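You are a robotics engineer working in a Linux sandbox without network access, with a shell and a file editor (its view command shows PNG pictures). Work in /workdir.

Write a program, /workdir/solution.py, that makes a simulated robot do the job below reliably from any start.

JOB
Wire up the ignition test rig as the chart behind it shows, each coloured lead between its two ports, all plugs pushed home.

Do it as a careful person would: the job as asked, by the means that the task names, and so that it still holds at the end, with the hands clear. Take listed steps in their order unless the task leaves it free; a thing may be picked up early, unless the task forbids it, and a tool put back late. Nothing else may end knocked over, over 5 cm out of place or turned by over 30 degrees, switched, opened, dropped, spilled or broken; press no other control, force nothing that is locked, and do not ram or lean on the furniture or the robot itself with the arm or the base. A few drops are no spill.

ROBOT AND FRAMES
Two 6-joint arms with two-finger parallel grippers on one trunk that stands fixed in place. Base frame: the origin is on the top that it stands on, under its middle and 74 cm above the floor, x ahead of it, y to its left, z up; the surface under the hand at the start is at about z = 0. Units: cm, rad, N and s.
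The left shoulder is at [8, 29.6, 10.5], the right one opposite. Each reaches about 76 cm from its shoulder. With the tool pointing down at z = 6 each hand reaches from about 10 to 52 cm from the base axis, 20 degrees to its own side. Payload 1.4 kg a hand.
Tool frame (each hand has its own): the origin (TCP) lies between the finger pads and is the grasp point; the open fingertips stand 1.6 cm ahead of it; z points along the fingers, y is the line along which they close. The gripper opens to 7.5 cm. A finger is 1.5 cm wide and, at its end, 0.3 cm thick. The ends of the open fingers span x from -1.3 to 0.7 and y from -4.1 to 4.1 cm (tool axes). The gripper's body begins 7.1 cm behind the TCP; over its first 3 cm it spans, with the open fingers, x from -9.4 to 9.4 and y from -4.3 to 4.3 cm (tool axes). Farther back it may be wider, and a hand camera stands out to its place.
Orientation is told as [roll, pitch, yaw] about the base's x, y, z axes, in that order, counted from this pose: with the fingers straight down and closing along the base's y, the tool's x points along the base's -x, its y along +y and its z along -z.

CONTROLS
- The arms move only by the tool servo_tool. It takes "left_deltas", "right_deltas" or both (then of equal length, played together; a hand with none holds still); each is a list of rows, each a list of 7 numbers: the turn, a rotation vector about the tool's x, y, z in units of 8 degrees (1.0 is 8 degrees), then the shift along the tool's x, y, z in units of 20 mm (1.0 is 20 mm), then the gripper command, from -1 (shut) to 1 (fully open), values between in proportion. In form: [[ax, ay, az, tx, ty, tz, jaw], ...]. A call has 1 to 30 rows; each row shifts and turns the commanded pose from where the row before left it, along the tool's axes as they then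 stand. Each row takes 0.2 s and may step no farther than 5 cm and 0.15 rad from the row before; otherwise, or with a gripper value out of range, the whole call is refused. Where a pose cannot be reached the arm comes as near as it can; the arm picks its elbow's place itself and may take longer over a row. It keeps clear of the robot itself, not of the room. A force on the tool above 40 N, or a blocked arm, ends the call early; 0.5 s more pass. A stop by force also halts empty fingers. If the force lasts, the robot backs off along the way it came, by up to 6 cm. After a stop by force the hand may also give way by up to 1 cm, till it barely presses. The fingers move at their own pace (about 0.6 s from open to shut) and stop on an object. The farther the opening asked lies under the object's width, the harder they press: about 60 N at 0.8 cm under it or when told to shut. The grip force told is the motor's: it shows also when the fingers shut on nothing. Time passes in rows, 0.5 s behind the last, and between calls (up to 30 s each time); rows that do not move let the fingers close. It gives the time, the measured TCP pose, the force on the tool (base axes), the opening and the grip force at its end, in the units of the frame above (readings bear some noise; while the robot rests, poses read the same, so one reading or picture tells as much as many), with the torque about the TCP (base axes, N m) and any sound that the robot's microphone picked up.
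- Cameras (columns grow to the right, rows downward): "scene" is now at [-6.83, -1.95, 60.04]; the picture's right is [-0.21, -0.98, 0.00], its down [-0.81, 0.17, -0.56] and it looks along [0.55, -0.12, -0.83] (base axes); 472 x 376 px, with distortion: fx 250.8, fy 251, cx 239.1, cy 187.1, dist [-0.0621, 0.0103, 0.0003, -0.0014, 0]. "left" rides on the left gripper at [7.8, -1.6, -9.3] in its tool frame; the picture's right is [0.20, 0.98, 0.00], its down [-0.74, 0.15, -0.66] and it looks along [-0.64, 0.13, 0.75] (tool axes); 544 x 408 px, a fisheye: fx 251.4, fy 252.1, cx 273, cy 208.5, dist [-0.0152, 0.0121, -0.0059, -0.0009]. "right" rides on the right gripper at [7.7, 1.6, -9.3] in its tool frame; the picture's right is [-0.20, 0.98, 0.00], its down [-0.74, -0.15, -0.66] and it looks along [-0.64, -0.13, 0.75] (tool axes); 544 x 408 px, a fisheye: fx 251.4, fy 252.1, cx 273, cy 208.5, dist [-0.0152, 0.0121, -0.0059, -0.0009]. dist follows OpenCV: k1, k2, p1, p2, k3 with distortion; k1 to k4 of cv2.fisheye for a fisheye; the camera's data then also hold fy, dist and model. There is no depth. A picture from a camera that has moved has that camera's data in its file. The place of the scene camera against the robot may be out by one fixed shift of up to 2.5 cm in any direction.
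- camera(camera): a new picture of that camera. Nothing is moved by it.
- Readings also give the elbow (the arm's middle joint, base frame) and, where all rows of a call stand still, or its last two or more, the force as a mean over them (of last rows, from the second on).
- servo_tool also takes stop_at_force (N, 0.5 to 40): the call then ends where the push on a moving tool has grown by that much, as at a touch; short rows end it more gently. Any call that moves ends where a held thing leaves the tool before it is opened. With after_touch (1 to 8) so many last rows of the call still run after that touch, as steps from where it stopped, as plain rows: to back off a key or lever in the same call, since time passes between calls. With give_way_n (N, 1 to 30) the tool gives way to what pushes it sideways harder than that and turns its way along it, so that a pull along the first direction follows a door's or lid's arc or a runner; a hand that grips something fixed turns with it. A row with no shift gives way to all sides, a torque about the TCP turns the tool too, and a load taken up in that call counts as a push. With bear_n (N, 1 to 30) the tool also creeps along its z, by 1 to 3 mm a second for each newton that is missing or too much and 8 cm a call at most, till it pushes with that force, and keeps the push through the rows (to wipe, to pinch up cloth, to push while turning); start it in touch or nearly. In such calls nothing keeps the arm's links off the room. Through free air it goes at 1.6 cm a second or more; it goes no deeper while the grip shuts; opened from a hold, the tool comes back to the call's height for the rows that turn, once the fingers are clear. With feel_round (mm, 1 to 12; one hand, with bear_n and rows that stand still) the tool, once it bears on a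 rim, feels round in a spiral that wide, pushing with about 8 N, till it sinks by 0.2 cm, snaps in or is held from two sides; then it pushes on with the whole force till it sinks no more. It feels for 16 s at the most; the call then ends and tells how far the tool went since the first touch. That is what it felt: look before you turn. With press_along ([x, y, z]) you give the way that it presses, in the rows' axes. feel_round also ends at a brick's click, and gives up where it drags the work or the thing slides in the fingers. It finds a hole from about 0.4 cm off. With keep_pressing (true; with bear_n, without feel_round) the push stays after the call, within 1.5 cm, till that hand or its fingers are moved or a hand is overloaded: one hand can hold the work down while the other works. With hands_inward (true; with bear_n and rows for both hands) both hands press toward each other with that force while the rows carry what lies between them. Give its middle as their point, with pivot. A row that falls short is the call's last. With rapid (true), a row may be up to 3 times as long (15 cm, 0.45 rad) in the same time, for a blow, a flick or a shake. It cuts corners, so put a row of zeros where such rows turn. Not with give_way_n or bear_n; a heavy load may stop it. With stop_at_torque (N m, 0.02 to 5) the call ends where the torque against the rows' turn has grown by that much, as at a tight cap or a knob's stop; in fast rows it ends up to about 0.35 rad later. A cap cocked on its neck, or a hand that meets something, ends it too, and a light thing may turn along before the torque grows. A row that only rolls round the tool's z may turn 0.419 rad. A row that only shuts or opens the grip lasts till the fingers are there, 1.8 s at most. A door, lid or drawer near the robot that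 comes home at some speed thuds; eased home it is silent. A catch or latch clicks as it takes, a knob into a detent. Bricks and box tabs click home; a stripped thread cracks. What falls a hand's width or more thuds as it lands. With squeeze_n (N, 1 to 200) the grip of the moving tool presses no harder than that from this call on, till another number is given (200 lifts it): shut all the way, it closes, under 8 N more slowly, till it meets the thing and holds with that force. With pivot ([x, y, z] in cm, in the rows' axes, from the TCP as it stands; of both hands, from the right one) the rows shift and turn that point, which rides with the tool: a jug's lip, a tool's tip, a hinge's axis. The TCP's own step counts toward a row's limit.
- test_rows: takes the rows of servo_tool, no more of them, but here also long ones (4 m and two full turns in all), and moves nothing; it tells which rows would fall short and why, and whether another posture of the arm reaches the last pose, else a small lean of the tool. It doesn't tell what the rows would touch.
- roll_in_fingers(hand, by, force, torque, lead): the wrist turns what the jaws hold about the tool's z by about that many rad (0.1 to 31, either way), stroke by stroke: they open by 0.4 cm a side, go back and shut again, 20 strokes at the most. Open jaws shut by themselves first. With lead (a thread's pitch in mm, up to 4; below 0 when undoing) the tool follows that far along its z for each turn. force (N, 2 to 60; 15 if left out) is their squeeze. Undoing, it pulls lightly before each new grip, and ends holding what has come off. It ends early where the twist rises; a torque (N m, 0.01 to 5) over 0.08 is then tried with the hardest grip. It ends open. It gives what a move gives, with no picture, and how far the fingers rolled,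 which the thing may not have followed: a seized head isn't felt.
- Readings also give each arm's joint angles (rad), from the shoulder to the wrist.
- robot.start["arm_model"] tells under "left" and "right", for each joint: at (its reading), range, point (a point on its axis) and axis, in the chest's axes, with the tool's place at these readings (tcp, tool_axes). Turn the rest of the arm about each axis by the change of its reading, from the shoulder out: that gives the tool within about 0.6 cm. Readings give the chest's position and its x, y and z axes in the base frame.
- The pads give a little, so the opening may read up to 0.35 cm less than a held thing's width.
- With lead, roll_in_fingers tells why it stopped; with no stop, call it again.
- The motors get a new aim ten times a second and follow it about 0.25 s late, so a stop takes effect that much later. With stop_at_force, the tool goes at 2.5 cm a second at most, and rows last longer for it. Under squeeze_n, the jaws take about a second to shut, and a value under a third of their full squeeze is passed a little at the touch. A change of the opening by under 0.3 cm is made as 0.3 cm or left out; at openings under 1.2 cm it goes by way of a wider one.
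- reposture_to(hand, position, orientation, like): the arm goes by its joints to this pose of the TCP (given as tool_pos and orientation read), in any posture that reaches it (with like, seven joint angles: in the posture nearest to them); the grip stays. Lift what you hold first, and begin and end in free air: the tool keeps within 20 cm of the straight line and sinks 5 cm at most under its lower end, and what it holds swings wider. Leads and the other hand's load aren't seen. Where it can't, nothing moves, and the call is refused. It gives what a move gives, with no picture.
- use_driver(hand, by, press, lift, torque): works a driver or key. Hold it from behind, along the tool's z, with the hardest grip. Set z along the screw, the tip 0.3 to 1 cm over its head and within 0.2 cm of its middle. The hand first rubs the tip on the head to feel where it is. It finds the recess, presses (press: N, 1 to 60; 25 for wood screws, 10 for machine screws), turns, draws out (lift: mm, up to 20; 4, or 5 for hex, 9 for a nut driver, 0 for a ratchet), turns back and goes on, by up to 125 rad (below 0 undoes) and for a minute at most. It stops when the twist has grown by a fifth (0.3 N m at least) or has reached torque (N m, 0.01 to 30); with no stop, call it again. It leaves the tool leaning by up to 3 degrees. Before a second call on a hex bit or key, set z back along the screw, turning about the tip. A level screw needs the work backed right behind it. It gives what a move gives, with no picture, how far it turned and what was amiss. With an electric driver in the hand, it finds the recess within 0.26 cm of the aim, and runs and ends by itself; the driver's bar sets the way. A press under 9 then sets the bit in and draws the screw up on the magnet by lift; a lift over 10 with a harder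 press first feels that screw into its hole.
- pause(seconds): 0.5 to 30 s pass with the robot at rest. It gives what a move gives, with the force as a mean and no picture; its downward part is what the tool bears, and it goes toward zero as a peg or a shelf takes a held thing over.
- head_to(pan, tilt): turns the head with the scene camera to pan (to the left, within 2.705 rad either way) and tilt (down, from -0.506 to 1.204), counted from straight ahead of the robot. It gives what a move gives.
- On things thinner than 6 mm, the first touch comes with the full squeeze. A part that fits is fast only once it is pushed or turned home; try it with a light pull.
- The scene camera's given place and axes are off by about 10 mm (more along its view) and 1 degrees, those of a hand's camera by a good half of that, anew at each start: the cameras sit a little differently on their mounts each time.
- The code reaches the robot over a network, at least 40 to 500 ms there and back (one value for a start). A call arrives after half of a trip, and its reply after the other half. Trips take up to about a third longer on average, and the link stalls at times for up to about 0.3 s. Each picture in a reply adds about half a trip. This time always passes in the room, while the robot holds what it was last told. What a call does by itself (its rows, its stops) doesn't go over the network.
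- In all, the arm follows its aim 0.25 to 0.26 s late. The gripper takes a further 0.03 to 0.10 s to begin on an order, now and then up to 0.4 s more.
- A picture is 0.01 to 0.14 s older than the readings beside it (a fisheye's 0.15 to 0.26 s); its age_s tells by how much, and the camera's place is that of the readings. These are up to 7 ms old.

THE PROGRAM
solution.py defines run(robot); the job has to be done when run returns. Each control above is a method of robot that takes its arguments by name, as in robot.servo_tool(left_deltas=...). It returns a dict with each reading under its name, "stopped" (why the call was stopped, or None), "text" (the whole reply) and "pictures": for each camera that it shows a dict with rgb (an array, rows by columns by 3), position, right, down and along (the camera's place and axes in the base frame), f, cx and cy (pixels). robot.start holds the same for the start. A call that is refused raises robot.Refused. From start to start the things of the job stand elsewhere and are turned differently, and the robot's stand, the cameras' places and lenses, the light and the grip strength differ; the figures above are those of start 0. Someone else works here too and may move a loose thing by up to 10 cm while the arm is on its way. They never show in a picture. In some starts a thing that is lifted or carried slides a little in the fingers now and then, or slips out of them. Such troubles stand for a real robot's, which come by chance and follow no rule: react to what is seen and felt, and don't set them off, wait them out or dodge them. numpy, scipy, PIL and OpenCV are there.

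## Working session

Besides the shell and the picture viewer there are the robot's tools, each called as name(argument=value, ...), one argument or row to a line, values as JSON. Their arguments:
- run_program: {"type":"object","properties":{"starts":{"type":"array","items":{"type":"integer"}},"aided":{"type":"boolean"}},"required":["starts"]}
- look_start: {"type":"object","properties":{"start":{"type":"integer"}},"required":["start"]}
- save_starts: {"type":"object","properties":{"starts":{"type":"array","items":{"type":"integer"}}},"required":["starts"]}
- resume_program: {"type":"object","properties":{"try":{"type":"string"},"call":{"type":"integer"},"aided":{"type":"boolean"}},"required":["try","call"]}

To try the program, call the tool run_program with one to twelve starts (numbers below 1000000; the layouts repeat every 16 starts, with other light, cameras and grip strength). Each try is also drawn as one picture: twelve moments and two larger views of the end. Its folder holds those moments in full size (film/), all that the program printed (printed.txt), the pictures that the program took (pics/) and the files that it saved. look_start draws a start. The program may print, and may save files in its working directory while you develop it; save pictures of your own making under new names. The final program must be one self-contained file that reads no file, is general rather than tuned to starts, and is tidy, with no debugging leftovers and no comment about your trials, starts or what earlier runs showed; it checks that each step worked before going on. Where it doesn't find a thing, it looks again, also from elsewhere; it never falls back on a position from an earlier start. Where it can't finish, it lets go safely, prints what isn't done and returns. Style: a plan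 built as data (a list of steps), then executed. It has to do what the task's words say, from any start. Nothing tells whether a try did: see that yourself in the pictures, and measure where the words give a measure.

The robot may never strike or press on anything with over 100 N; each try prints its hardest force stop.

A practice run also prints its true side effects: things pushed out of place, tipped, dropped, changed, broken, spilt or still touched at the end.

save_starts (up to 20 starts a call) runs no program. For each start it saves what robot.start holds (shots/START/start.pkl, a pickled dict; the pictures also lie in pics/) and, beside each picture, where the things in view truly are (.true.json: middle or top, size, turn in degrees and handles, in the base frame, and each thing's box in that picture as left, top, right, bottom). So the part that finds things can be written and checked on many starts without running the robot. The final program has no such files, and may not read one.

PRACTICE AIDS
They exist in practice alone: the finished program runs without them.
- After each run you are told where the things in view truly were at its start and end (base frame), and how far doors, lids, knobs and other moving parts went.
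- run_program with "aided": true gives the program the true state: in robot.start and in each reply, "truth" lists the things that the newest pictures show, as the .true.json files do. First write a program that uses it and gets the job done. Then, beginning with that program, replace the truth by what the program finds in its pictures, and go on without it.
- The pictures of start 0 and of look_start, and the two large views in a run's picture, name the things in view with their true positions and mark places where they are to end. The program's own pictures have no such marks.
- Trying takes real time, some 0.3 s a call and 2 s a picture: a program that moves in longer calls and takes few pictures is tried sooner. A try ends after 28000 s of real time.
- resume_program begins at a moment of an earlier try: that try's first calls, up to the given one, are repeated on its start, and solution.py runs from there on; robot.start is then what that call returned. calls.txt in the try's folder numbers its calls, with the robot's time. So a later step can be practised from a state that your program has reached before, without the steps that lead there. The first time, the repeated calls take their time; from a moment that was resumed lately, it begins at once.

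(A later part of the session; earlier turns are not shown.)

View /workdir/runs/033_start2004/film.png

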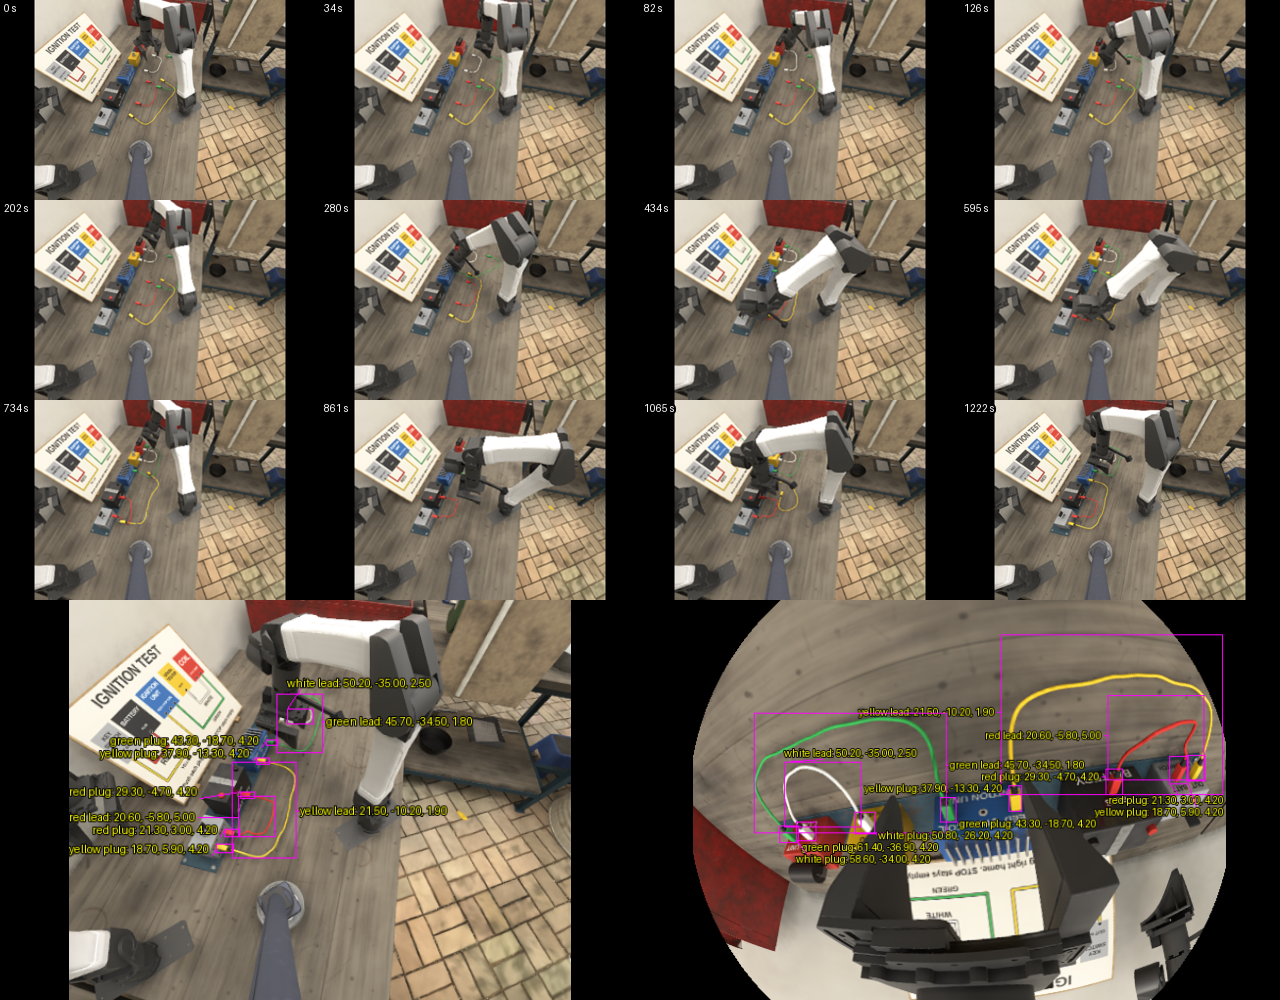

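```bash
cd /workdir; sed -n 420,960p solution.py
```

```text
    least = np.maximum(1.2 * bench, 0.62 * view.layer("bright"))
    return np.maximum(white / bench - 0.8, 0), white > least


def top_outline(count):
    """The edges of a plug's top face, in the form of an outline seen from above."""
    points, normals, weights = outline(BODY, BODY_ROUNDING, np.array([[0, 0, 100.0]]), count)
    return points + BODY_ROUNDING * (0.7 * UP - 0.3 * normals), normals, weights


def plug_outline(view, plug):
    return outline(BODY, BODY_ROUNDING, place(inverse(plug), [view.pose[:3, 3]]), 8)


def sleeve_outline():
    """The upper half of the circle where the black sleeve meets the plug's body."""
    angles = np.linspace(0, np.pi, 10)
    normals = np.stack([np.cos(angles), 0 * angles, np.sin(angles)], -1)[None]
    return SLEEVE_RADIUS * normals - BODY[1] * AHEAD, normals, np.ones((1, len(angles)))


def refine_plug(view, plug, spread, *parts):
    """A plug's pose with outlines laid on the edges of images; each part is an image followed by
    an outline. The spread of the pose is given in its own axes."""
    def shape(points, normals, weights):
        points, normals, weights = (each[weights > 0] for each in (points, normals, weights))

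        def seen(change):
            moved = plug @ pose(change[:3], change[3:])
            return (*view.pixels(place(moved, [points, points + 0.1 * normals])), weights)
        return seen

    change = fit_edges([(image, shape(*lines)) for image, *lines in parts], np.array(spread))
    return plug @ pose(change[:3], change[3:])


def plug_likeness(view, mask, plugs, margin):
    """For many poses of a plug, how well a blurred mask fills its top and ends at its outline."""
    cameras = inverse(plugs) @ view.pose
    points, normals, weights = top_outline(4)
    inside = looked_up(view, mask, cameras, points - (margin - 0.15) * normals) @ weights[0]
    points, normals, weights = outline(BODY, BODY_ROUNDING, cameras[:, :3, 3], 4)
    return inside - np.sum(weights * looked_up(view, mask, cameras, points + margin * normals), 1)


def lying(values):
    """The poses of plugs on the bench, from rows of x, y and the turn from pointing at the rig."""
    full = np.zeros((len(values), 6))
    full[:, [0, 1, 5]], full[:, 2] = values, BODY[2]
    return poses(full)


def tail_likeness(view, image, plug):
    """How much the plug's rear end looks like one: the black sleeve, then the lead."""
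    def values(layer, *axes):
        return sample(layer, view.pixels(place(plug, grid(*axes))))

    bright = view.layer("bright")
    bench = np.median(values(bright, [-1.2, 1.2], [-1.7, -2.3], -0.6)) + 0.02
    dark = 1 - values(bright, [-0.15, 0.15], [-1.7, -2.0], 0.1).mean() / bench
    floor = np.median(values(image, [-1.5, 1.5], [-2, 0, 2], -0.6))
    body = values(image, 0, [-0.6, 0, 0.6], 0.6).mean() - floor
    lead = values(image, np.linspace(-0.5, 0.5, 6), [-2.7, -3.1, -3.6, -4.2], 0).reshape(6, 4).max(0)
    lead = np.sort(lead)[-2:].mean() - floor
    room = place(plug, -2.7 * AHEAD)[1] < PLATE_EDGE
    return max(dark, -0.5) + room * np.clip(1.7 * lead / max(body, 0.05), 0, 1)


Sighting = namedtuple("Sighting", "pose sure pixel_size")


def alike(plug, other, within):
    """Whether two poses of plugs are within a distance and point the same way."""
    return apart(plug, other) < within and plug[:3, 1] @ other[:3, 1] > 0.9


def spot_plugs(view, colour, known=()):
    """The plugs of a colour that lie on the bench before the rig. Less has to show of one where
    its pose is known."""
    image, mask = plug_layer(view, colour)
    x, y = np.arange(-55, 55, 0.25), np.arange(-40, -0.9, 0.25)
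    points = grid(x, y, BODY[2]).reshape(len(x), len(y), 3)
    distances = np.linalg.norm(points - view.pose[:3, 3], axis=2)
    pixel_sizes = distances / view.focal[0]
    depth = cv2.distanceTransform(mask.astype(np.uint8), cv2.DIST_L2, 5)
    in_view = view.shows(points, 8) & (view.pose[2, 3] > 0.3 * distances)
    thickness = sample(depth, view.pixels(points)) * pixel_sizes * in_view
    blobs, count = ndimage.label(thickness > 0.33 + 0.2 * pixel_sizes)
    thickest = ndimage.maximum(thickness, blobs, np.arange(count + 1))
    thickness = cv2.GaussianBlur(thickness, (0, 0), 1.5) * (blobs > 0) * (thickest[blobs] < 1.5)
    mask = cv2.GaussianBlur(mask.astype(np.float32), (0, 0), 0.7)
    found = []
    for _ in range(16):
        cell = np.unravel_index(thickness.argmax(), thickness.shape)
        if thickness[cell] <= 0:
            break
        thickness[np.linalg.norm(points - points[cell], axis=2) < 2.2] = 0

        def score(values, margin=0.15 + 0.7 * pixel_sizes[cell]):
            return plug_likeness(view, mask, lying(values), margin)

        around = np.array([-0.8, -0.4, 0, 0.4, 0.8])
        trials = grid(points[cell][0] + around, points[cell][1] + around, np.arange(12) * np.pi / 12)
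        scores = score(trials)
        if scores.max() < 0.45:
            continue
        best, likeness = climb(score, trials[scores.argmax()], [0.25, 0.25, 0.15], 5, 64)
        plug = lying(best[None])[0]
        parts = [(image, *plug_outline(view, plug))] + [(image, *top_outline(8))] * (colour == "white")
        plug = refine_plug(view, plug, [1, 1, 0.001, 0.001, 0.001, 0.3], *parts)
        ways = [plug, plug @ pose(turn=(0, 0, np.pi))]
        credits = np.array([any(alike(way, each, 1) for each in known) for way in ways])
        tails = credits + [tail_likeness(view, image, way) for way in ways]
        plug, likeness = ways[tails.argmax()], likeness + 0.2 * credits.any()
        sure = (likeness > 0.7 and tails.max() > 0.9 and np.ptp(tails) > 0.4
                and pixel_sizes[cell] < 0.125)
        if (sure or likeness > 0.75 and np.ptp(tails) > 0.2) and in_the_open(view, plug):
            found.append(Sighting(plug, sure, pixel_sizes[cell]))
    return found


def in_the_open(view, plug):
    """Whether a plug lies well within a picture, off the plate and not in line with a port."""
    beside_ports = [port_point(port) - 1.6 * AHEAD - view.pose[:3, 3] for port in PORTS]
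    misses = np.linalg.norm(np.cross(beside_ports, unit(plug[:3, 3] - view.pose[:3, 3])), axis=1)
    return (view.shows(place(plug, grid([-0.6, 0.6], [-3, 2], 0))).all()
            and plug[1, 3] < PLATE_EDGE and misses.min() > 0.8)


def distinct(sightings):
    """Of the sightings of each plug, the best."""
    kept = []
    for sighting in sorted(sightings, key=lambda each: (not each.sure, each.pixel_size)):
        if all(apart(sighting.pose, other.pose) > (1.3 if sighting.sure else 2.5) for other in kept):
            kept.append(sighting)
    return kept


def covered(view, colour, points):
    """Whether a lead is seen at each of some points."""
    return sample(plug_layer(view, colour)[1].astype(np.float32), view.pixels(points)) > 0.5


def clutter(view, colours, spots):
    """For spots on the bench, how much of the room that a plug needs is taken by some leads."""
    room = grid(np.arange(-2, 2.1, 0.2), np.arange(-3, 2.1, 0.2), 0.4) + spots[:, None]
    taken = sum(covered(view, colour, room) for colour in colours)
    return np.mean(taken + 0.1 * ~view.shows(room), 1)


def pieces_at(mask, other):
    """How many pieces of a mask, longer than a plug, touch another mask. A cell is a millimetre."""
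    labels = ndimage.label(mask)[0]
    touching = labels[ndimage.binary_dilation(other, iterations=3)]
    return sum(label in touching and np.hypot(*labels[box].shape) > 40
               for label, box in enumerate(ndimage.find_objects(labels), 1))


def hinders(view, outer, inner):
    """Whether a lead lies on another, which then shows in more pieces, or else before its ports."""
    left, right = sorted(PORTS[port] for port in CHART[inner])
    x, y = np.arange(left - 20, right + 25, 0.1), np.arange(-30, -3, 0.1)
    points = grid(x, y, 0.4).reshape(len(x), len(y), 3)
    around, within = (covered(view, colour, points) for colour in (outer, inner))
    cuts = pieces_at(within, around) - pieces_at(around, within)
    before = around[(x > left - 1) & (x < right + 1)][:, y > -10]
    return cuts > 0 if cuts else before.sum() > 100


def flanked(view, plug, colour):
    """Whether another lead runs along a side of a plug of a colour that lies on the bench."""
    across = np.linspace(0.65, 1.25, 7)
    strips = place(plug, grid(np.r_[-across, across], np.linspace(-1.2, 1, 12), -0.4))
    taken = sum(covered(view, other, strips) for other in set(CHART) - {colour})
    return taken.reshape(2, len(across), -1).any(1).mean(1).max() > 0.8


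def carries(view, hand, colour):
    """Whether a lead of a colour hangs across the fingers that hold a plug, and hides some of them."""
    along = np.arange(-1.2, 1.1, 0.1)
    fingers = np.vstack([grid([0, 0.2, 0.4], 0.75, along), grid([0.45, 0.6], -0.7, along)])
    return covered(view, colour, place(hand, fingers)).mean() > 0.02


def pinches(view, plug, colour):
    """Whether a lead of a colour runs past the front of a plug in a port. The white one cannot be
    told from the labels there."""
    span = np.arange(-1.3, 1.4, 0.1)
    front = place(plug, grid(span, BODY[1] + 0.2, span))
    return colour != "white" and covered(view, colour, front).mean() > 0.02


# How a plug looks: the least share of its colour that counts, the least likeness, and parts, each
# of points in its frame and of what it adds to the likeness if they have that colour.
Pattern = namedtuple("Pattern", "share likeness parts")
FROM_ABOVE = Pattern(0.1, 0.5, [
    (grid([-0.48, 0.48], [-1.18, -0.6, 0, 0.6, 1.18], 0.55), 1),  # the top
    (grid([-0.12, 0.12], [-1.4, -1.7], 0.15), -0.5)])  # the black sleeve
FROM_BEHIND = Pattern(0.3, 1.1, [
    (grid([-0.4, 0.4], [-1, -0.3, 0.4, 1.1], BODY[2]), 0.3),  # the top, which may shine
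    (np.insert([(0.47, 0.15), (0.42, 0.42), (0, 0.48), (-0.42, 0.42), (-0.45, 0), (-0.42, -0.42),
                (-0.1, -0.48)], 1, -BODY[1], axis=1), 1),  # the rear face
    (np.array([(0.18, -1.3, 0.15), (0, -1.3, 0.2), (-0.2, -1.3, 0.1), (-0.22, -1.3, -0.1),
               (0, -2.1, 0.33), (-0.33, -2.1, 0)]), -1),  # the black sleeve
    (grid([-0.06, 0], -2.4, [0, 0.1]), 0.5)])  # the start of the lead


def match_plug(view, colour, pattern, guess, play):
    """The rough pose of a plug within play of guess (across, along, up, pitch and roll), or None."""
    layer = cv2.GaussianBlur(view.layer(colour), (0, 0), 0.7)
    inside = place(guess, grid([-0.4, 0, 0.4], [-1.2, -0.6, 0, 0.6], [-0.5, 0, 0.5]))
    level = max(np.quantile(sample(layer, view.pixels(inside)), 0.85), 0.1)
    mask = np.clip(4 * (layer / level - (0.3 if colour == "white" else pattern.share)), 0, 1)

    def moved(values):
        changes = poses(np.c_[values, np.zeros(len(values))])
        return guess @ pose(-BODY[1] * AHEAD) @ changes @ pose(BODY[1] * AHEAD)

    def score(values):
        cameras = inverse(moved(values)) @ view.pose
        points, normals, weights = outline(BODY, BODY_ROUNDING, cameras[:, :3, 3], 4)
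        total = -np.sum(weights * looked_up(view, mask, cameras, points + 0.17 * normals), 1)
        for part, gain in pattern.parts:
            total += gain * looked_up(view, mask, cameras, part).mean(1)
        return total - 0.01 * np.sum(np.square(values / play), 1)

    best, likeness = climb(score, np.zeros(5), play, 9, 320)
    return moved(best[None])[0] if likeness > pattern.likeness else None


def fit_held(view, colour, plug, across, along):
    """A held plug's pose laid on the edges in a picture. One finger hides its left side."""
    points, normals, weights = plug_outline(view, plug)
    top = normals[..., 2] > 0.3
    return refine_plug(view, plug, [across, along, 0.2 + along / 4, 0.05, 0.005, 0.002],
                       (view.rgb, points, normals, weights * top),
                       (view.layer(colour), points, normals, weights * ~top * (normals[..., 0] > -0.5)),
                       (-view.layer("bright"), *sleeve_outline()))


def find_held(view, colour, guess):
    """The pose of the plug between the fingers, or None."""
    for play in ([0.01, 0.03, 0.2, 0.08, 0.002], [0.1, 0.5, 0.4, 0.25, 0.002]):
        plug = match_plug(view, colour, FROM_BEHIND, guess, play)
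        if plug is not None:
            return fit_held(view, colour, plug, 0.03, 0.12)
    return None


def check_depth(view, colour, plug):
    """A held plug's pose, put right if its size in the picture shows it much nearer or farther."""
    free = fit_held(view, colour, fit_held(view, colour, plug, 0.1, 1.5), 0.1, 1.5)
    return free if apart(free, plug) > 0.8 else plug


def at_port(port, gap, roll=0):
    """The pose of a plug in line with a port, with a gap between its body and the module."""
    return pose(port_point(port) - (BODY[1] + gap) * AHEAD, np.radians(roll) * AHEAD)


def find_plugged(view, colour, port):
    """The pose of the plug in a port, however far it is in and however it is rolled, or None."""
    for roll in (0, 45):
        guess = at_port(port, 0.3, roll)
        plug = match_plug(view, colour, FROM_ABOVE, guess, [0.002, 0.4, 0.03, 0.02, 0.4])
        if plug is not None:
            return refine_plug(view, plug, [0.05, 0.3, 0.03, 0.02, 0.1, 0.02],
                               (view.layer(colour), *plug_outline(view, plug)))
    return None


def find_mount(views, mount):
    """The camera's pose against the fingers, from pictures in which they are wide open."""
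    points, normals = [], []
    for corners, side in zip(FINGER_OUTLINES, (-1, 1)):
        for start, end, count in zip(corners, corners[1:], (10, 3, 2, 6, 8)):
            points += list(np.linspace(start, end, 2 * count + 1)[1::2])
            normals += [side * unit(np.cross(end - start, mount[:3, 3] - start))] * count
    points, normals, view = np.array(points), np.array(normals), views[0]
    dark = np.mean([-np.log(each.layer("bright") + 0.15) for each in views], 0)
    blurred = cv2.GaussianBlur(dark, (0, 0), 1)

    def score(shifts):
        cameras = poses(np.c_[shifts, 0 * shifts]) @ mount
        inside, outside = (looked_up(view, blurred, cameras, points + offset * normals)
                           for offset in (-0.2, 0.2))
        return np.clip(inside - outside, -0.2, 0.5).mean(1)

    trials = grid(*[np.arange(-2.25, 2.3, 0.25)] * 3)
    shift, contrast = climb(score, trials[score(trials).argmax()], [0.15] * 3, 6, 100)
    if contrast < 0.25:
        raise Trouble("the fingers are not seen")
    rough = shifted(mount, shift)

    def shape(change):
        camera = nudged(rough, change)
        return *view.pixels(np.array([points, points + 0.1 * normals]), camera), np.ones(len(points))

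    change = fit_edges([(dark, shape)], np.repeat([0.5, 0.008], 3), (4, 2, 2))
    return nudged(rough, change)

class Bearings:
    """Where the right hand truly is in the rig frame, learnt from what its camera sees of the rig.

    The values are the rig's place and turn in the base frame, the errors of the six joint readings
    and the camera's error against the tool as read."""

    SPREAD = np.r_[5, 5, 0.2, np.radians([0.5, 0.7, 0.7, 1.5, 1.5, 2]), [0.7] * 3, np.radians([3] * 3)]
    PLAY = np.r_[[0.12] * 3, np.radians([0.3] * 3)]  # of the camera, from one picture to the next
    BLUR = 0.3  # px

    def __init__(self, arm, rig, mount):
        self.arm, self.told_mount, self.mount = arm, mount, mount
        self.prior = np.r_[rig[:2, 3], turn_of(rig)[2], np.zeros(12)]
        self.values = self.prior.copy()
        self.marks = [ring_mark(port) for port in PORTS]
        self.records = []

    def rig(self, values=None):
        x, y, turn = (self.values if values is None else values)[:3]
        return pose((x, y, 0), (0, 0, turn))

    def camera(self, told, jacobian, values):
        """The camera's pose in the rig frame for a pose of the tool as read."""
        tool = nudged(told, jacobian @ values[3:9])
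        return inverse(self.rig(values)) @ tool @ pose(values[9:12], values[12:15]) @ self.told_mount

    def jacobian(self, told):
        return self.arm.forward(self.arm.solve(told)[0])[1]

    def hand(self, told):
        """The hand's true pose in the rig frame for a pose of the tool as read."""
        return self.camera(told, self.jacobian(told), self.values) @ inverse(self.mount)

    def reading(self, hand):
        """The pose of the tool as read for a true pose of the hand in the rig frame."""
        told = self.rig() @ hand
        for _ in range(3):
            told = told @ inverse(self.hand(told)) @ hand
        return told

    def expect(self, view):
        """Give a picture of the hand's camera the pose that the readings suggest."""
        told = view.told @ inverse(self.told_mount)
        view.pose = self.camera(told, self.jacobian(told), self.values)

    def fix(self, view, reach=0.8, looseness=1.0):
        """Correct a picture's pose by the marks that it shows, and give those that agree."""
        seen = [(mark.point, find_mark(view, mark, reach)) for mark in self.marks]
        seen = [(point, pixel) for point, pixel in seen if pixel is not None]
        while seen:
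            points, pixels = map(np.array, zip(*seen))

            def errors(change):
                gaps = view.pixels(points, nudged(view.pose, change)) - pixels
                return np.r_[gaps.ravel() / self.BLUR, change / self.PLAY / looseness]

            result = optimize.least_squares(errors, np.zeros(6), x_scale=self.PLAY, loss="soft_l1",
                                            f_scale=2)
            misfits = np.linalg.norm(result.fun[:-6].reshape(-1, 2), axis=1) * self.BLUR
            if misfits.max() < 1.2:
                view.pose = nudged(view.pose, result.x)
                break
            del seen[misfits.argmax()]
        return seen

    def learn(self, view, seen):
        """Add the marks seen in a picture to what is known, and fit the values anew."""
        points, pixels = map(np.array, zip(*seen))
        sway = np.array([(view.pixels(points, nudged(view.pose, change)) - view.pixels(points)).ravel()
                         for change in np.diag(self.PLAY)])
        scatter = np.linalg.cholesky(sway.T @ sway + self.BLUR ** 2 * np.eye(pixels.size))
        told = view.told @ inverse(self.told_mount)
        self.records.append((view, told, self.jacobian(told), points, pixels, inverse(scatter)))

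        def errors(values):
            gaps = []
            for view, told, jacobian, points, pixels, weights in self.records:
                camera = self.camera(told, jacobian, values)
                gaps.append(weights @ (view.pixels(points, camera) - pixels).ravel())
            return np.concatenate(gaps + [(values - self.prior) / self.SPREAD])

        self.values = optimize.least_squares(errors, self.values, x_scale=self.SPREAD).x


# ---------------------------------------------------------------- the hand

IN_REACH = "every row is in reach"


def told_pose(reply):
    """The tool's pose as read, in the base frame."""
    turn = Rotation.from_euler("xyz", reply["right_orientation"]).as_matrix()
    return pose(reply["right_tool_pos"], turn_of(turn @ np.diag([-1.0, 1, -1])))


def clears_rig(hand, plugged):
    """Whether the fingers and the gripper stay off the modules and the plugs in some ports."""
    edges = [np.linspace([0.7 * end, side, 1.6], [8.5 * end, 3 * side, -7.1], 19)
             for end in (-1, 1) for side in (-1.5, 0, 1.5)]
    x, y, z = place(hand, np.vstack(edges)).T
    front = -0.3 if hand[2, 3] < 4 else 0.3
    hits = [(np.abs(x - each.middle) < each.width / 2 + 1) & (y > front) & (z < each.highest + 0.5)
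            for each in MODULES]
    hits += [(np.abs(x - PORTS[port]) < 0.6) & (y > -3.6) & (z < PORT_HEIGHT + 0.6)
             for port in plugged]
    return not np.any(hits)


def approach(goal, start):
    """Poses that lead to a goal from a shift away."""
    return [shifted(goal, share * start) for share in (1, 0.75, 0.5, 0.25, 0)]


class Hand:
    """The right hand, moved and watched in the rig frame."""

    TRAVEL_HEIGHT = 8.5
    CROSSING = stance(-5, -9, 11, 25)  # free on all sides, for ways that cannot be straight
    MOST_TRIM = np.repeat([0.9, 0.04], 3)  # of a command against its goal
    MOST_LAG = np.repeat([0.5, 0.025], 3)  # of the tool against its command, in free air

    def __init__(self, robot, bearings, plugged):
        self.robot, self.bearings, self.plugged = robot, bearings, plugged
        self.told = self.command = told_pose(robot.start)
        self.asked_opening, self.opening = WIDE, robot.start["right_opening"]
        self.error = np.zeros(6)  # of the bearings, where the hand looked last
        self.sag = np.zeros(3)  # from the tool to its command, where the hand settled last
        self.load = 0.0  # the force on the tool as read, in N
        self.snapped = False
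        self.view = None  # the picture of the last look

    def where(self):
        return nudged(self.bearings.hand(self.told), self.error)

    def rows(self, commands, step):
        """The rows that lead through commanded poses in steps no longer than step."""
        rows = []
        for start, end in zip([self.command, *commands], commands):
            change = inverse(start) @ end
            shift, turn = change[:3, 3], turn_of(change)
            count = 1 + int(max(np.linalg.norm(shift), 25 * np.linalg.norm(turn)) / step)
            for index in range(count):
                row = np.r_[turn / np.radians(8), shift @ pose(turn=turn * index / count)[:3, :3] / 2]
                rows.append([*map(float, row / count), 2 * self.asked_opening / WIDE - 1])
        return rows

    def servo(self, rows, **options):
        """Run rows, and tell whether the tool stopped at a touch that was asked for."""
        try:
            reply = self.robot.servo_tool(right_deltas=rows, **options)
        except self.robot.Refused as refusal:
            self.command = self.told
            raise Trouble("a move was refused") from refusal
        self.told, self.opening = told_pose(reply), reply["right_opening"]
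        self.load = np.linalg.norm(reply["right_wrist_force"])
        self.snapped |= "snap" in str(reply.get("heard"))
        touched = "lies on the row's line" in reply["text"]
        if (reply["stopped"] and not touched) or "out of reach" in reply["text"]:
            self.command = self.told
            raise Trouble("the arm was stopped")
        return touched

    def play(self, commands, step=3.0, rest=2):
        """Run through commanded poses and rest for some rows."""
        rows = self.rows([*commands, *[commands[-1]] * rest], step)
        for first in range(0, len(rows), 30):
            self.servo(rows[first:first + 30])
        self.command = commands[-1]

    def catch_up(self):
        """Forget what the arm could not follow of the command, as the robot does without a word."""
        lag = difference(self.command, self.told)
        self.command = nudged(self.told, np.clip(lag, -self.MOST_LAG, self.MOST_LAG))

    def set_opening(self, opening, shift=(0, 0, 0)):
        self.asked_opening = opening
        self.play([shifted(self.command, shift)], rest=4)

    def reaches(self, goal):
        return (clears_rig(goal, self.plugged)
                and self.bearings.arm.solve(self.bearings.reading(goal))[1] > 0.02)

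    def above(self, low):
        """A pose lifted to the height of travel, and drawn off the rig and toward the crossing."""
        shift = 2 * unit((self.CROSSING - low)[:3, 3] * [1, 1, 0]) * (low[2, 3] < self.TRAVEL_HEIGHT - 1)
        shift[1:] = min(shift[1], -6 - low[1, 3]), max(self.TRAVEL_HEIGHT - low[2, 3], 0)
        return shifted(low, shift)

    def verdict(self, commands):
        """What the robot tells of a way through commanded poses, without moving."""
        rows = next(rows for step in 2 * 1.3 ** np.arange(20)
                    if len(rows := self.rows(commands, step)) <= 30)
        return self.robot.test_rows(right_deltas=rows)["text"]

    def slide(self, goal):
        """Go straight to a pose nearby, if the arm can, and can rise from there."""
        commands = [self.bearings.reading(each) for each in (goal, self.above(goal))]
        if not self.reaches(goal) or IN_REACH not in self.verdict(commands):
            return False
        self.play(commands[:1], 1.0, 0)
        return True

    def travel(self, goal, *onward):
        """Go over the things on the bench to a pose, if the arm can, and can go on through the
        poses onward with room to spare."""
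        if not all(self.reaches(each) for each in (goal, *onward)):
            return False
        leaving, arriving = self.above(self.where()), self.above(goal)
        spare = [shifted(each, (side, -0.6, -1)) for each in onward[::-2] for side in (-0.6, 0.6)]
        for way in ([leaving, arriving, goal], [leaving, self.CROSSING, arriving, goal]):
            commands = [self.bearings.reading(each) for each in (*way, *onward, *spare)]
            verdict = self.verdict(commands)
            if IN_REACH in verdict:
                self.error = np.zeros(6)
                self.play(commands[:len(way)], 2.0 if self.asked_opening == SHUT else 3.5)
                self.catch_up()
                return True
            if "no clear posture" in verdict:
                break
        return False

    def rise(self):
        """Lift the hand along the planes of its pads, and then to the height of travel."""
        here = self.where()
        if here[2, 3] < self.TRAVEL_HEIGHT - 1:
            self.steer(shifted(here, 2 * unit(UP - here[2, 1] * here[:3, 1])))
        if apart(self.above(self.where()), self.where()) > 0.5:
            self.steer(self.above(self.where()), 3)

    def come_free(self):
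        """Head for the crossing, as far as the arm gets."""
        for move in (self.rise, lambda: self.play([self.bearings.reading(self.CROSSING)])):
            with suppress(Trouble):
                move()
        self.catch_up()

    def steer(self, goal, step=1.5):
        """Move by what is missing to a pose nearby."""
        aim = nudged(self.bearings.hand(self.command), difference(goal, self.where()))
        trim = np.clip(difference(aim, goal) + self.error, -self.MOST_TRIM, self.MOST_TRIM)
```

```bash
cd /workdir; sed -n 960,1448p solution.py
```

```text
        trim = np.clip(difference(aim, goal) + self.error, -self.MOST_TRIM, self.MOST_TRIM)
        self.play([self.bearings.reading(nudged(goal, trim - self.error))], step)

    def settle(self, goal, tolerance, weights=(1, 1, 1)):
        """Steer in free air till the joints' friction leaves no more than tolerance."""
        for _ in range(6):
            self.steer(goal)
            if np.linalg.norm(difference(goal, self.where())[:3] * weights) < tolerance:
                break
        self.sag = difference(self.command, self.told)[:3]

    def touch_down(self, height):
        """Sink till the hand rests lightly at about a height, and tell how far above it that is.
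        The joints' friction can pass for a touch, so one that comes early is tried harder."""
        left = np.inf
        for force in (4, 8, 12, 16):
            end = shifted(self.command, (height - 0.5 - self.where()[2, 3]) * UP)
            if self.servo(self.rows([end], 0.2)[:30], stop_at_force=force):
                end[2, 3] = self.told[2, 3]
            self.command = end
            self.catch_up()
            before, left = left, self.where()[2, 3] - height
            if left < 0.42 or (before - left < 0.1 and force > 8):
                break
        relief = self.told[2, 3] + self.sag[2] + 0.08 - self.command[2, 3]
        self.play([shifted(self.command, relief * UP)])
        return left

    def push(self, goal, force, offsets):
        """Press toward the rig with a force, in line with a pose but for offsets across and up.
        A little of the force goes downward, which eases the wrist."""
        commands, vector = [], self.bearings.rig()[:3, :3] @ (force * (AHEAD - 0.12 * UP))
        for across, up in offsets:
            aim = shifted(goal, (across, self.where()[1, 3] - goal[1, 3], up))
            reading = self.bearings.reading(nudged(aim, -self.error))
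            commands += [shifted(self.bearings.arm.pushing(reading, vector), self.sag)] * 3
        self.play(commands, 1.5, 0)

    def picture(self):
        view = View(self.robot.camera(camera="right")["pictures"]["right"])
        self.told = view.told @ inverse(self.bearings.told_mount)
        self.bearings.expect(view)
        return view

    def look(self):
        """A picture with its pose; what it tells of the hand's place is kept."""
        view = self.view = self.picture()
        seen = self.bearings.fix(view)
        self.error = difference(view.pose @ inverse(self.bearings.mount), self.bearings.hand(self.told))
        return view

# ---------------------------------------------------------------- the job

def grip(tilt, roll=0, yaw=0):
    """The hand's pose in the frame of a plug that it takes from the bench. A yaw turns it about
    the middle of the pads, which lies the farther ahead the less the fingers lean."""
    hand = stance(0, 0, 0, tilt, 0, roll)
    lower_finger = (NARROW / 2 + 0.2) * abs(hand[2, 1])
    hand = shifted(hand, (0, -0.45, 0.06 - BODY[2] + lower_finger) - place(hand, FINGERTIP))
    middle = (0.2 - tilt / 60) * AHEAD
    return pose(middle, np.radians(yaw) * UP) @ shifted(hand, -middle)


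def tilt_of(held):
    """By how many degrees the fingers lean forward when a plug held in them is level."""
    return np.degrees(np.arctan2(held[2, 1], -held[2, 2]))


def between_pads(held):
    """A plug's pose in the tool frame once the pads have centred it and laid it parallel to them."""
    along = unit(held[:3, 1] * [1, 0, 1])
    return pose(held[:3, 3] * [1, 0, 1], turn_of(np.array([-AHEAD, along, np.cross(-AHEAD, along)]).T))


def gap_of(plug):
    return -plug[1, 3] - BODY[1]


class Job:
    TRIES = 4
    SURVEY = [(9, -12, 13.5, 15), (22, -10, 13, 20, -20), (26, -7, 9, 40), (14, -7, 9, 40),
              (0, -7, 9, 40), (-4, -12, 14, 10), (-16, -7, 9, 40), (-20, -10, 14, 10, 20),
              (-27, -6, 9, 35)]
    LOOKOUTS = grid([-30, -15, 0, 12, 24], [-10, -22])
    GRIPS = sorted(grid([40, 25, 10, -5, -20], [0, -10, 10, -20, 20, -30, 30], [0, 20, -20]),
                   key=lambda each: 0.8 * (each[0] < 40) - each[0] / 20
                   + (each[1] / 14) ** 2 + abs(each[2]) / 14)
    STRADDLES = [(0, NARROW), (0.3, 2.0), (0, 3.5), (0.9, 2.0), (-0.6, 2.0)]
    TILTS = (34, 56)  # at a port, between which the gripper is clear of the module and the bench
    ROLLS = (0, 10, -10, 20, 30, 40, 50)
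    PROBES = (0, 0, -0.4, 0.4)  # the heights at which the pin is tried, against the port
    WIGGLE = np.array([(0, -0.1), (0, -0.35), (0, 0.15), (0.4, -0.1), (-0.4, -0.1), (0, -0.1)])
    MOST_LOAD = 30  # N

    def __init__(self, robot):
        self.robot = robot
        self.hand = self.bearings = None
        self.held = None  # the pose of the plug in the fingers, in the tool frame
        self.overview = None  # the last picture of the bench before a port
        self.doubted = []  # where a plug was seen, but was not there on a closer look
        self.used_spots = []  # where the plug for the present port has been laid down
        self.connected = set()

    def find_rig(self):
        """Find the rig with the scene camera, turning the head if need be."""
        start = self.robot.start
        rig = spot_rig(View(start["pictures"]["scene"]))
        for pan in (-0.3, 0.3, -0.8, 0.8):
            if rig is None:
                self.robot.head_to(pan=pan, tilt=0.9)
                rig = spot_rig(View(self.robot.camera(camera="scene")["pictures"]["scene"]))
        if rig is None:
            raise Trouble("the rig is not seen")
        mount = inverse(told_pose(start)) @ View(start["pictures"]["right"]).told
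        self.bearings = Bearings(Kinematics(start), rig, mount)
        self.hand = Hand(self.robot, self.bearings, self.connected)

    def survey(self):
        """Look along the rig to learn where it, the hand and the fingers truly are."""
        bearings, views = self.bearings, []
        for spot in self.SURVEY:
            if not self.hand.travel(stance(*spot)):
                continue
            view = self.hand.picture()
            if not views:
                view.pose = match_colours(view)
            bearings.fix(view, *((1.8, 8) if len(views) < 3 else (1.0, 3)))
            seen = bearings.fix(view, 0.6, 3)
            if len(seen) >= (2 if views else 4):
                bearings.learn(view, seen)
                views.append(view)
        if len(views) < 4:
            raise Trouble("the ports are not seen")
        bearings.mount = find_mount(views, bearings.mount)
        for view in views:
            bearings.expect(view)
            bearings.fix(view)
        for module in MODULES:
            front = np.array([module.middle, -15, 5])
            nearest = min(views, key=lambda each: np.linalg.norm(each.pose[:3, 3] - front))
            bearings.marks += label_marks(nearest, module)

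    def wire(self, inner, outer):
        """Connect a pair of leads. The inner one comes first unless the outer hinders it, as the
        outer, once connected, hangs over the bench where the inner one's plugs lie."""
        order = [inner, outer]
        if self.connected.isdisjoint(CHART[inner] + CHART[outer]):
            with suppress(Trouble):
                view = self.look_from(np.mean([PORTS[port] for port in CHART[outer]]), -21)
                if view and hinders(view, outer, inner):
                    order.reverse()
        for colour in order:
            for port in CHART[inner] if colour == inner else self.shorter_way_first(outer):
                self.connect(colour, port)

    def shorter_way_first(self, colour):
        """A lead's ports in the order that drags it about least."""
        ports = sorted(CHART[colour], key=PORTS.get)
        if self.connected.isdisjoint(ports):
            with suppress(Trouble):
                plugs = sorted(self.search(colour, 2, ports), key=lambda plug: plug[0, 3])
                if apart(plugs[-1], at_port(ports[1], 0)) < apart(plugs[0], at_port(ports[0], 0)):
                    ports.reverse()
        return ports

    def connect(self, colour, port):
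        """See to it that a plug of a colour is home in a port: it was heard to snap in and is seen
        close to the module, or it is seen hard against it."""
        self.hand.snapped = port in self.connected
        self.connected.discard(port)
        for tries_left in range(self.TRIES, -1, -1):
            try:
                self.let_go(colour, port)
                gap = self.inspect(colour, port)
                if gap is not None and gap < (0.2 if self.hand.snapped else 0.02):
                    self.connected.add(port)
                    break
                if tries_left and gap is None:
                    self.pick(colour, self.find(colour, port))
                    home = self.enter(colour, port)
                    self.press(home, (11, 14, 17, 20, 23, 26, 29))
                    if not self.hand.snapped and pinches(self.hand.look(), home, NEIGHBOUR[colour]):
                        self.pull_out("another lead is pinched")
                elif tries_left:
                    self.press(self.take_at_port(port, gap), (8, 14, 19, 23, 26, 29, 32, 32))
                    if not self.hand.snapped:
                        self.pull_out("the plug does not go home")
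            except Trouble as trouble:
                print(f"{colour} to {port}: {trouble}")
        self.doubted, self.used_spots = [], []

    def inspect(self, colour, port):
        """The gap between a module and the plug in one of its ports, or None if there is no plug."""
        self.hand.asked_opening = WIDE
        x = PORTS[port]
        places = [(x, -6, 11, 10), (x - 2, -7, 11, 20, -20), (x - 7, -8, 11, 20, -30),
                  (x - 3, -7, 9, 35)]
        if not any(self.hand.travel(stance(*each)) for each in places):
            self.hand.come_free()
            raise Trouble("the port is out of reach")
        view = self.overview = self.hand.look()
        if find_mark(view, ring_mark(port), 0.3) is not None:
            return None
        plug = find_plugged(view, colour, port)
        return None if plug is None else gap_of(plug)

    def look_from(self, x, y):
        """A picture from above a place on the bench, or None if the arm cannot get there."""
        self.hand.asked_opening = WIDE
        if any(self.hand.travel(stance(x, y, *each)) for each in ((12, 5), (11, 20), (11, 20, -30))):
            return self.hand.look()
        return None

    def search(self, colour, count, ports):
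        """The poses of a count of loose plugs, looked for from more and more places near ports."""
        seen, middle = [], np.mean([PORTS[port] for port in ports])
        for x, y in sorted(self.LOOKOUTS, key=lambda each: np.hypot(each[0] - middle, each[1] + 5)):
            if view := self.look_from(x, y):
                seen = distinct(seen + spot_plugs(view, colour))
            doubts = [2 * (not each.sure) + any(apart(each.pose, gone) < 1.5 for gone in self.doubted)
                      for each in seen]
            if doubts.count(0) >= count:
                break
        if not seen:
            raise Trouble("no plug is seen")
        return [seen[index].pose for index in np.argsort(doubts, kind="stable")[:count]]

    def find(self, colour, port):
        """The pose of the loose plug that lies on the port's side of its lead."""
        other, = set(CHART[colour]) - {port}
        ports = [port] if other in self.connected else [port, other]
        return max(self.search(colour, len(ports), ports),
                   key=lambda plug: plug[0, 3] * (PORTS[port] - PORTS[other]))

    def pick(self, colour, plug):
        """Take a plug from the bench, at the tilt for plugging it in if the arm can, and draw it
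        back from under any lead that hangs over its pin. The fingers lean less for a plug that
        keeps resting on its pin, with its rear end up."""
        hand = self.hand
        hand.set_opening(NARROW)
        propped = len(self.used_spots) > 1 and tilt_of(self.held) > self.TILTS[1]
        for angles in (each for each in self.GRIPS if each[0] < 40 or not propped):
            grasp = grip(*angles)
            if hand.travel(*approach(plug @ grasp, 4.5 * UP)):
                break
        else:
            self.drag_clear(plug, "the plug is out of reach")
        plug = self.straddle(colour, plug, grasp)
        self.close_on(plug, sink=(hand.asked_opening / 2 - BODY[0]) * abs(grasp[2, 1]))
        for drawn in (pose((0, -3, 1.2)), pose((0, -2, 2), (-0.45, 0, 0))):
            if hand.slide(plug @ drawn @ inverse(self.held)):
                break

    def straddle(self, colour, plug, grasp):
        """Set the fingers down on both sides of a plug, but above a lead that lies along it, and
        give its pose. If a finger lands on something, try another place or opening."""
        hand = self.hand
        for along, opening in self.STRADDLES:
            plug = self.confirm(colour, plug)
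            goal = plug @ shifted(grasp, along * AHEAD)
            if not hand.reaches(goal):
                break
            hand.asked_opening = opening
            hand.settle(shifted(goal, 1.6 * UP), 0.15)
            height = hand.touch_down(goal[2, 3])
            if height < 1:
                if flanked(hand.view, plug, colour):
                    hand.settle(shifted(goal, max(height + 0.2, 0.65) * UP), 0.1)
                return plug
            hand.steer(shifted(hand.where(), 3.2 * UP))
        self.drag_clear(plug, "there is no room for the fingers")

    def drag_clear(self, plug, reason):
        """Drag a plug toward the open bench with the shut fingers on its top, and give this try up."""
        hand = self.hand
        hand.set_opening(SHUT)
        top = np.array([plug[0, 3], min(plug[1, 3], PLATE_EDGE - BODY[0]), 2 * BODY[2]])
        pull = 4 * unit((np.clip(top[0], -25, 27), -9, top[2]) - top)
        for tilt, yaw in grid([42, 10, -20], [0, 30, -30]):
            goal = stance(0, 0, 0, tilt, yaw)
            goal = shifted(goal, top - place(goal, FINGERTIP))
            if hand.travel(*approach(goal, 2 * UP), shifted(goal, pull)):
                hand.look()
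                hand.settle(shifted(goal, 1.2 * UP), 0.15)
                hand.touch_down(goal[2, 3])
                hand.steer(shifted(hand.where(), -0.6 * UP))
                hand.steer(shifted(hand.where(), pull), 0.4)
                hand.rise()
                break
        raise Trouble(reason)

    def confirm(self, colour, plug):
        """The exact pose of a plug that the hand hovers over, if it still lies there. One that is
        missed here, found again and missed again is hidden by a lead, and is taken on trust."""
        for rise in (0, 3):
            if rise:
                self.hand.steer(shifted(self.hand.where(), rise * UP))
            for each in spot_plugs(self.hand.look(), colour, [plug]):
                if each.sure and alike(each.pose, plug, 2):
                    return each.pose
        if any(alike(plug, each, 1) for each in self.doubted):
            return plug
        self.doubted.append(plug)
        raise Trouble("the plug is gone")

    def close_on(self, plug, sink=0.0):
        """Shut the fingers on a plug; rolled fingers sink meanwhile, to stay down on the bench."""
        self.held = between_pads(inverse(self.hand.where()) @ shifted(plug, sink * UP))
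        self.hand.set_opening(SHUT, -sink * UP)
        if not self.holds_plug():
            raise Trouble("the fingers did not get the plug")

    def holds_plug(self):
        return self.hand.asked_opening == SHUT and abs(self.hand.opening - 2 * BODY[0] + 0.1) < 0.25

    def watch(self, colour, least=1.0):
        """Look how the plug sits in the fingers now, and give its pose. It has not slid if its
        rear end, which shows best, has shifted by fewer than least pixels."""
        view = self.hand.look()
        hand = self.hand.where()
        plug = find_held(view, colour, hand @ between_pads(self.held))
        if plug is None or not self.holds_plug():
            raise Trouble("the plug has slipped")
        if carries(view, hand, NEIGHBOUR[colour]):
            self.pull_out("another lead is caught on the plug")
        now, before = (view.pixels(place(each, -BODY[1] * AHEAD)) for each in (plug, hand @ self.held))
        if np.linalg.norm(now - before) >= least:
            self.held = inverse(hand) @ check_depth(view, colour, plug)
        return hand @ self.held

    def well_tilted(self):
        return self.TILTS[0] < tilt_of(self.held) < self.TILTS[1]

    def well_held(self):
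        """Whether the fingers hold the plug firmly and will stay off the module when it is home."""
        _, along, height = place(inverse(self.held), FINGERTIP)
        return self.well_tilted() and -1.1 < along < 0.25 and height < 0.15

    def carry(self, colour, port):
        """Bring the plug near its port, rolled as far as the arm needs, and give its pose at home.
        It is looked at beside the port, where the ring is not behind it. Every other time it comes
        from close above, which gets it over a lead that hangs before the port."""
        aside = (1.8, 0.6, 2.5) if len(self.used_spots) % 2 else (1.8, -1, 0.6)
        for _ in range(3):
            if not self.well_tilted():
                break
            for roll in self.ROLLS:
                home = at_port(port, 0, roll)
                way = approach(home @ inverse(self.held), -3 * AHEAD)
                if self.hand.travel(shifted(way[0], aside), *way):
                    break
            else:
                raise Trouble("the port is out of reach")
            tilt = tilt_of(self.held)
            self.watch(colour, 0)
            if abs(tilt_of(self.held) - tilt) < 4:
                return home
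        raise Trouble("the plug has to be taken anew")

    def enter(self, colour, port):
        """Bring the pin into a port as far as it goes easily, and give the plug's pose at home."""
        hand = self.hand
        home = self.carry(colour, port)
        hand.snapped = False
        for up in self.PROBES:
            def before(gap):
                return shifted(home, (0, -gap, up)) @ inverse(self.held)

            hand.steer(before(PIN_LENGTH + 1.2))
            for margin, tolerance in ((0.7, 0.08), (0.4, 0.05)):
                if not self.well_held():
                    raise Trouble("the plug has slid in the fingers")
                hand.settle(before(PIN_LENGTH + margin), tolerance, (1, 0, 1))
                self.watch(colour)
            hand.settle(before(PIN_LENGTH + 0.2), 0.05, (1, 0, 1))
            for depth in (0.2, 0.6):
                hand.steer(before(PIN_LENGTH - depth))
            for force in (4, 8):
                hand.push(before(0), force, self.WIGGLE * force / 8)
            if hand.snapped or gap_of(self.watch(colour)) < PIN_LENGTH - 0.35:
                return home
            self.learn_from_touch()
            hand.push(before(0), 0, [(0, 0)])
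        self.pull_out("the pin does not find the port")

    def learn_from_touch(self):
        """A pin that met the module early is farther along the camera's sight than it seemed."""
        hand = self.hand.where()
        plug = hand @ self.held
        sight = plug[:3, 3] - self.hand.view.pose[:3, 3]
        early = max(gap_of(plug) - PIN_LENGTH + 0.1, 0)
        self.held = inverse(hand) @ shifted(plug, early * sight / sight[1])

    def take_at_port(self, port, gap):
        """Take hold of a plug that is not yet home, with the wrist low for a harder push."""
        hand = self.hand
        hand.asked_opening = NARROW
        for tilt, roll in grid([52, 46, 40], self.ROLLS):
            plug = at_port(port, gap, roll)
            if hand.travel(*approach(plug @ grip(tilt), 3 * plug[:3, 2])):
                break
        else:
            raise Trouble("the port is out of reach")
        hand.look()
        hand.settle(plug @ grip(tilt), 0.1)
        hand.snapped = False
        self.close_on(plug)
        return at_port(port, 0, roll)

    def press(self, home, forces):
        """Push the plug in harder and harder, wiggling it, till it snaps, and then seat it."""
        hand, goal = self.hand, home @ inverse(self.held)
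        with suppress(Trouble):
            for force in forces:
                hand.push(goal, force, self.WIGGLE)
                if hand.load > self.MOST_LOAD:
                    break
                if hand.snapped:
                    hand.push(goal, min(force + 3, 23), self.WIGGLE / 2)
                    break
        hand.push(goal, 0, [(0, 0)])

    def pull_out(self, reason):
        """Draw the plug back from its port, and give this try up."""
        self.hand.steer(shifted(self.hand.where(), -4 * AHEAD), 0.3)
        raise Trouble(reason)

    def let_go(self, colour, port):
        """Leave what the fingers hold in its port or on the bench, and lift the hand off it."""
        hand = self.hand
        if self.holds_plug():
            plug = hand.where() @ self.held
            if gap_of(plug) > PIN_LENGTH - 0.3 or apart(plug, at_port(port, 0)) > 2:
                self.lay_down(colour, port)
        if hand.asked_opening == SHUT:
            hand.set_opening(NARROW)
        with suppress(Trouble):
            hand.rise()

    def lay_down(self, colour, port):
        """Lay the plug on a free spot near its port, pointing at the rig, where it is easy to take."""
        hand, tilt = self.hand, np.clip(tilt_of(self.held), -5, 40)
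        spots = grid(PORTS[port] + np.arange(-12, 13), [-7, -8.5, -10, -12], 0)
        costs = (np.linalg.norm(spots - (PORTS[port], -7.5, 0), axis=1)
                 + 150 * clutter(self.overview, set(CHART) - {colour}, spots)
                 + 6 * sum(np.linalg.norm(spots - each, axis=1) < 2.5 for each in self.used_spots))
        lowest = np.vstack([FINGERTIP, place(self.held, grid(0, [-BODY[1], BODY[1]], -BODY[2]))])
        for x, y, _ in spots[np.argsort(costs)]:
            goal = stance(x, y, 0, tilt)
            goal = shifted(goal, -place(goal, lowest)[:, 2].min() * UP)
            if hand.travel(*approach(goal, 2 * UP), pose((x - 1, y + 1, BODY[2])) @ grip(40)):
                self.used_spots.append((x, y, 0))
                hand.look()
                hand.settle(shifted(goal, 1.2 * UP), 0.3)
                break
        else:
            hand.come_free()
            goal = shifted(hand.where(), -place(hand.where(), lowest)[:, 2].min() * UP)
            hand.steer(shifted(goal, 2 * UP))
        hand.touch_down(goal[2, 3])

    def withdraw(self):
        """Open the hand and take it well away from the leads."""
        if self.hand is not None:
            self.hand.set_opening(NARROW)
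            self.hand.come_free()
            self.hand.asked_opening = WIDE
            self.hand.travel(stance(0, -12, 13, 10))


def make_plan():
    """The steps, each a method of Job with its arguments. The leads come round three times, to
    check them, and to make up for what another lead was in the way of."""
    wiring = [(Job.wire, inner, outer) for inner, outer in PAIRS]
    return [(Job.find_rig,), (Job.survey,), *wiring * 3, (Job.withdraw,)]


def run(robot):
    job = Job(robot)
    try:
        for step, *arguments in make_plan():
            step(job, *arguments)
    except (Trouble, robot.Refused) as trouble:
        print("Gave up:", trouble)
        with suppress(Trouble, robot.Refused):
            job.withdraw()
    missing = [f"{colour} to {port}" for colour, ports in CHART.items() for port in ports
               if port not in job.connected]
    print("Not connected: " + ", ".join(missing) if missing else "All leads are connected.")
```

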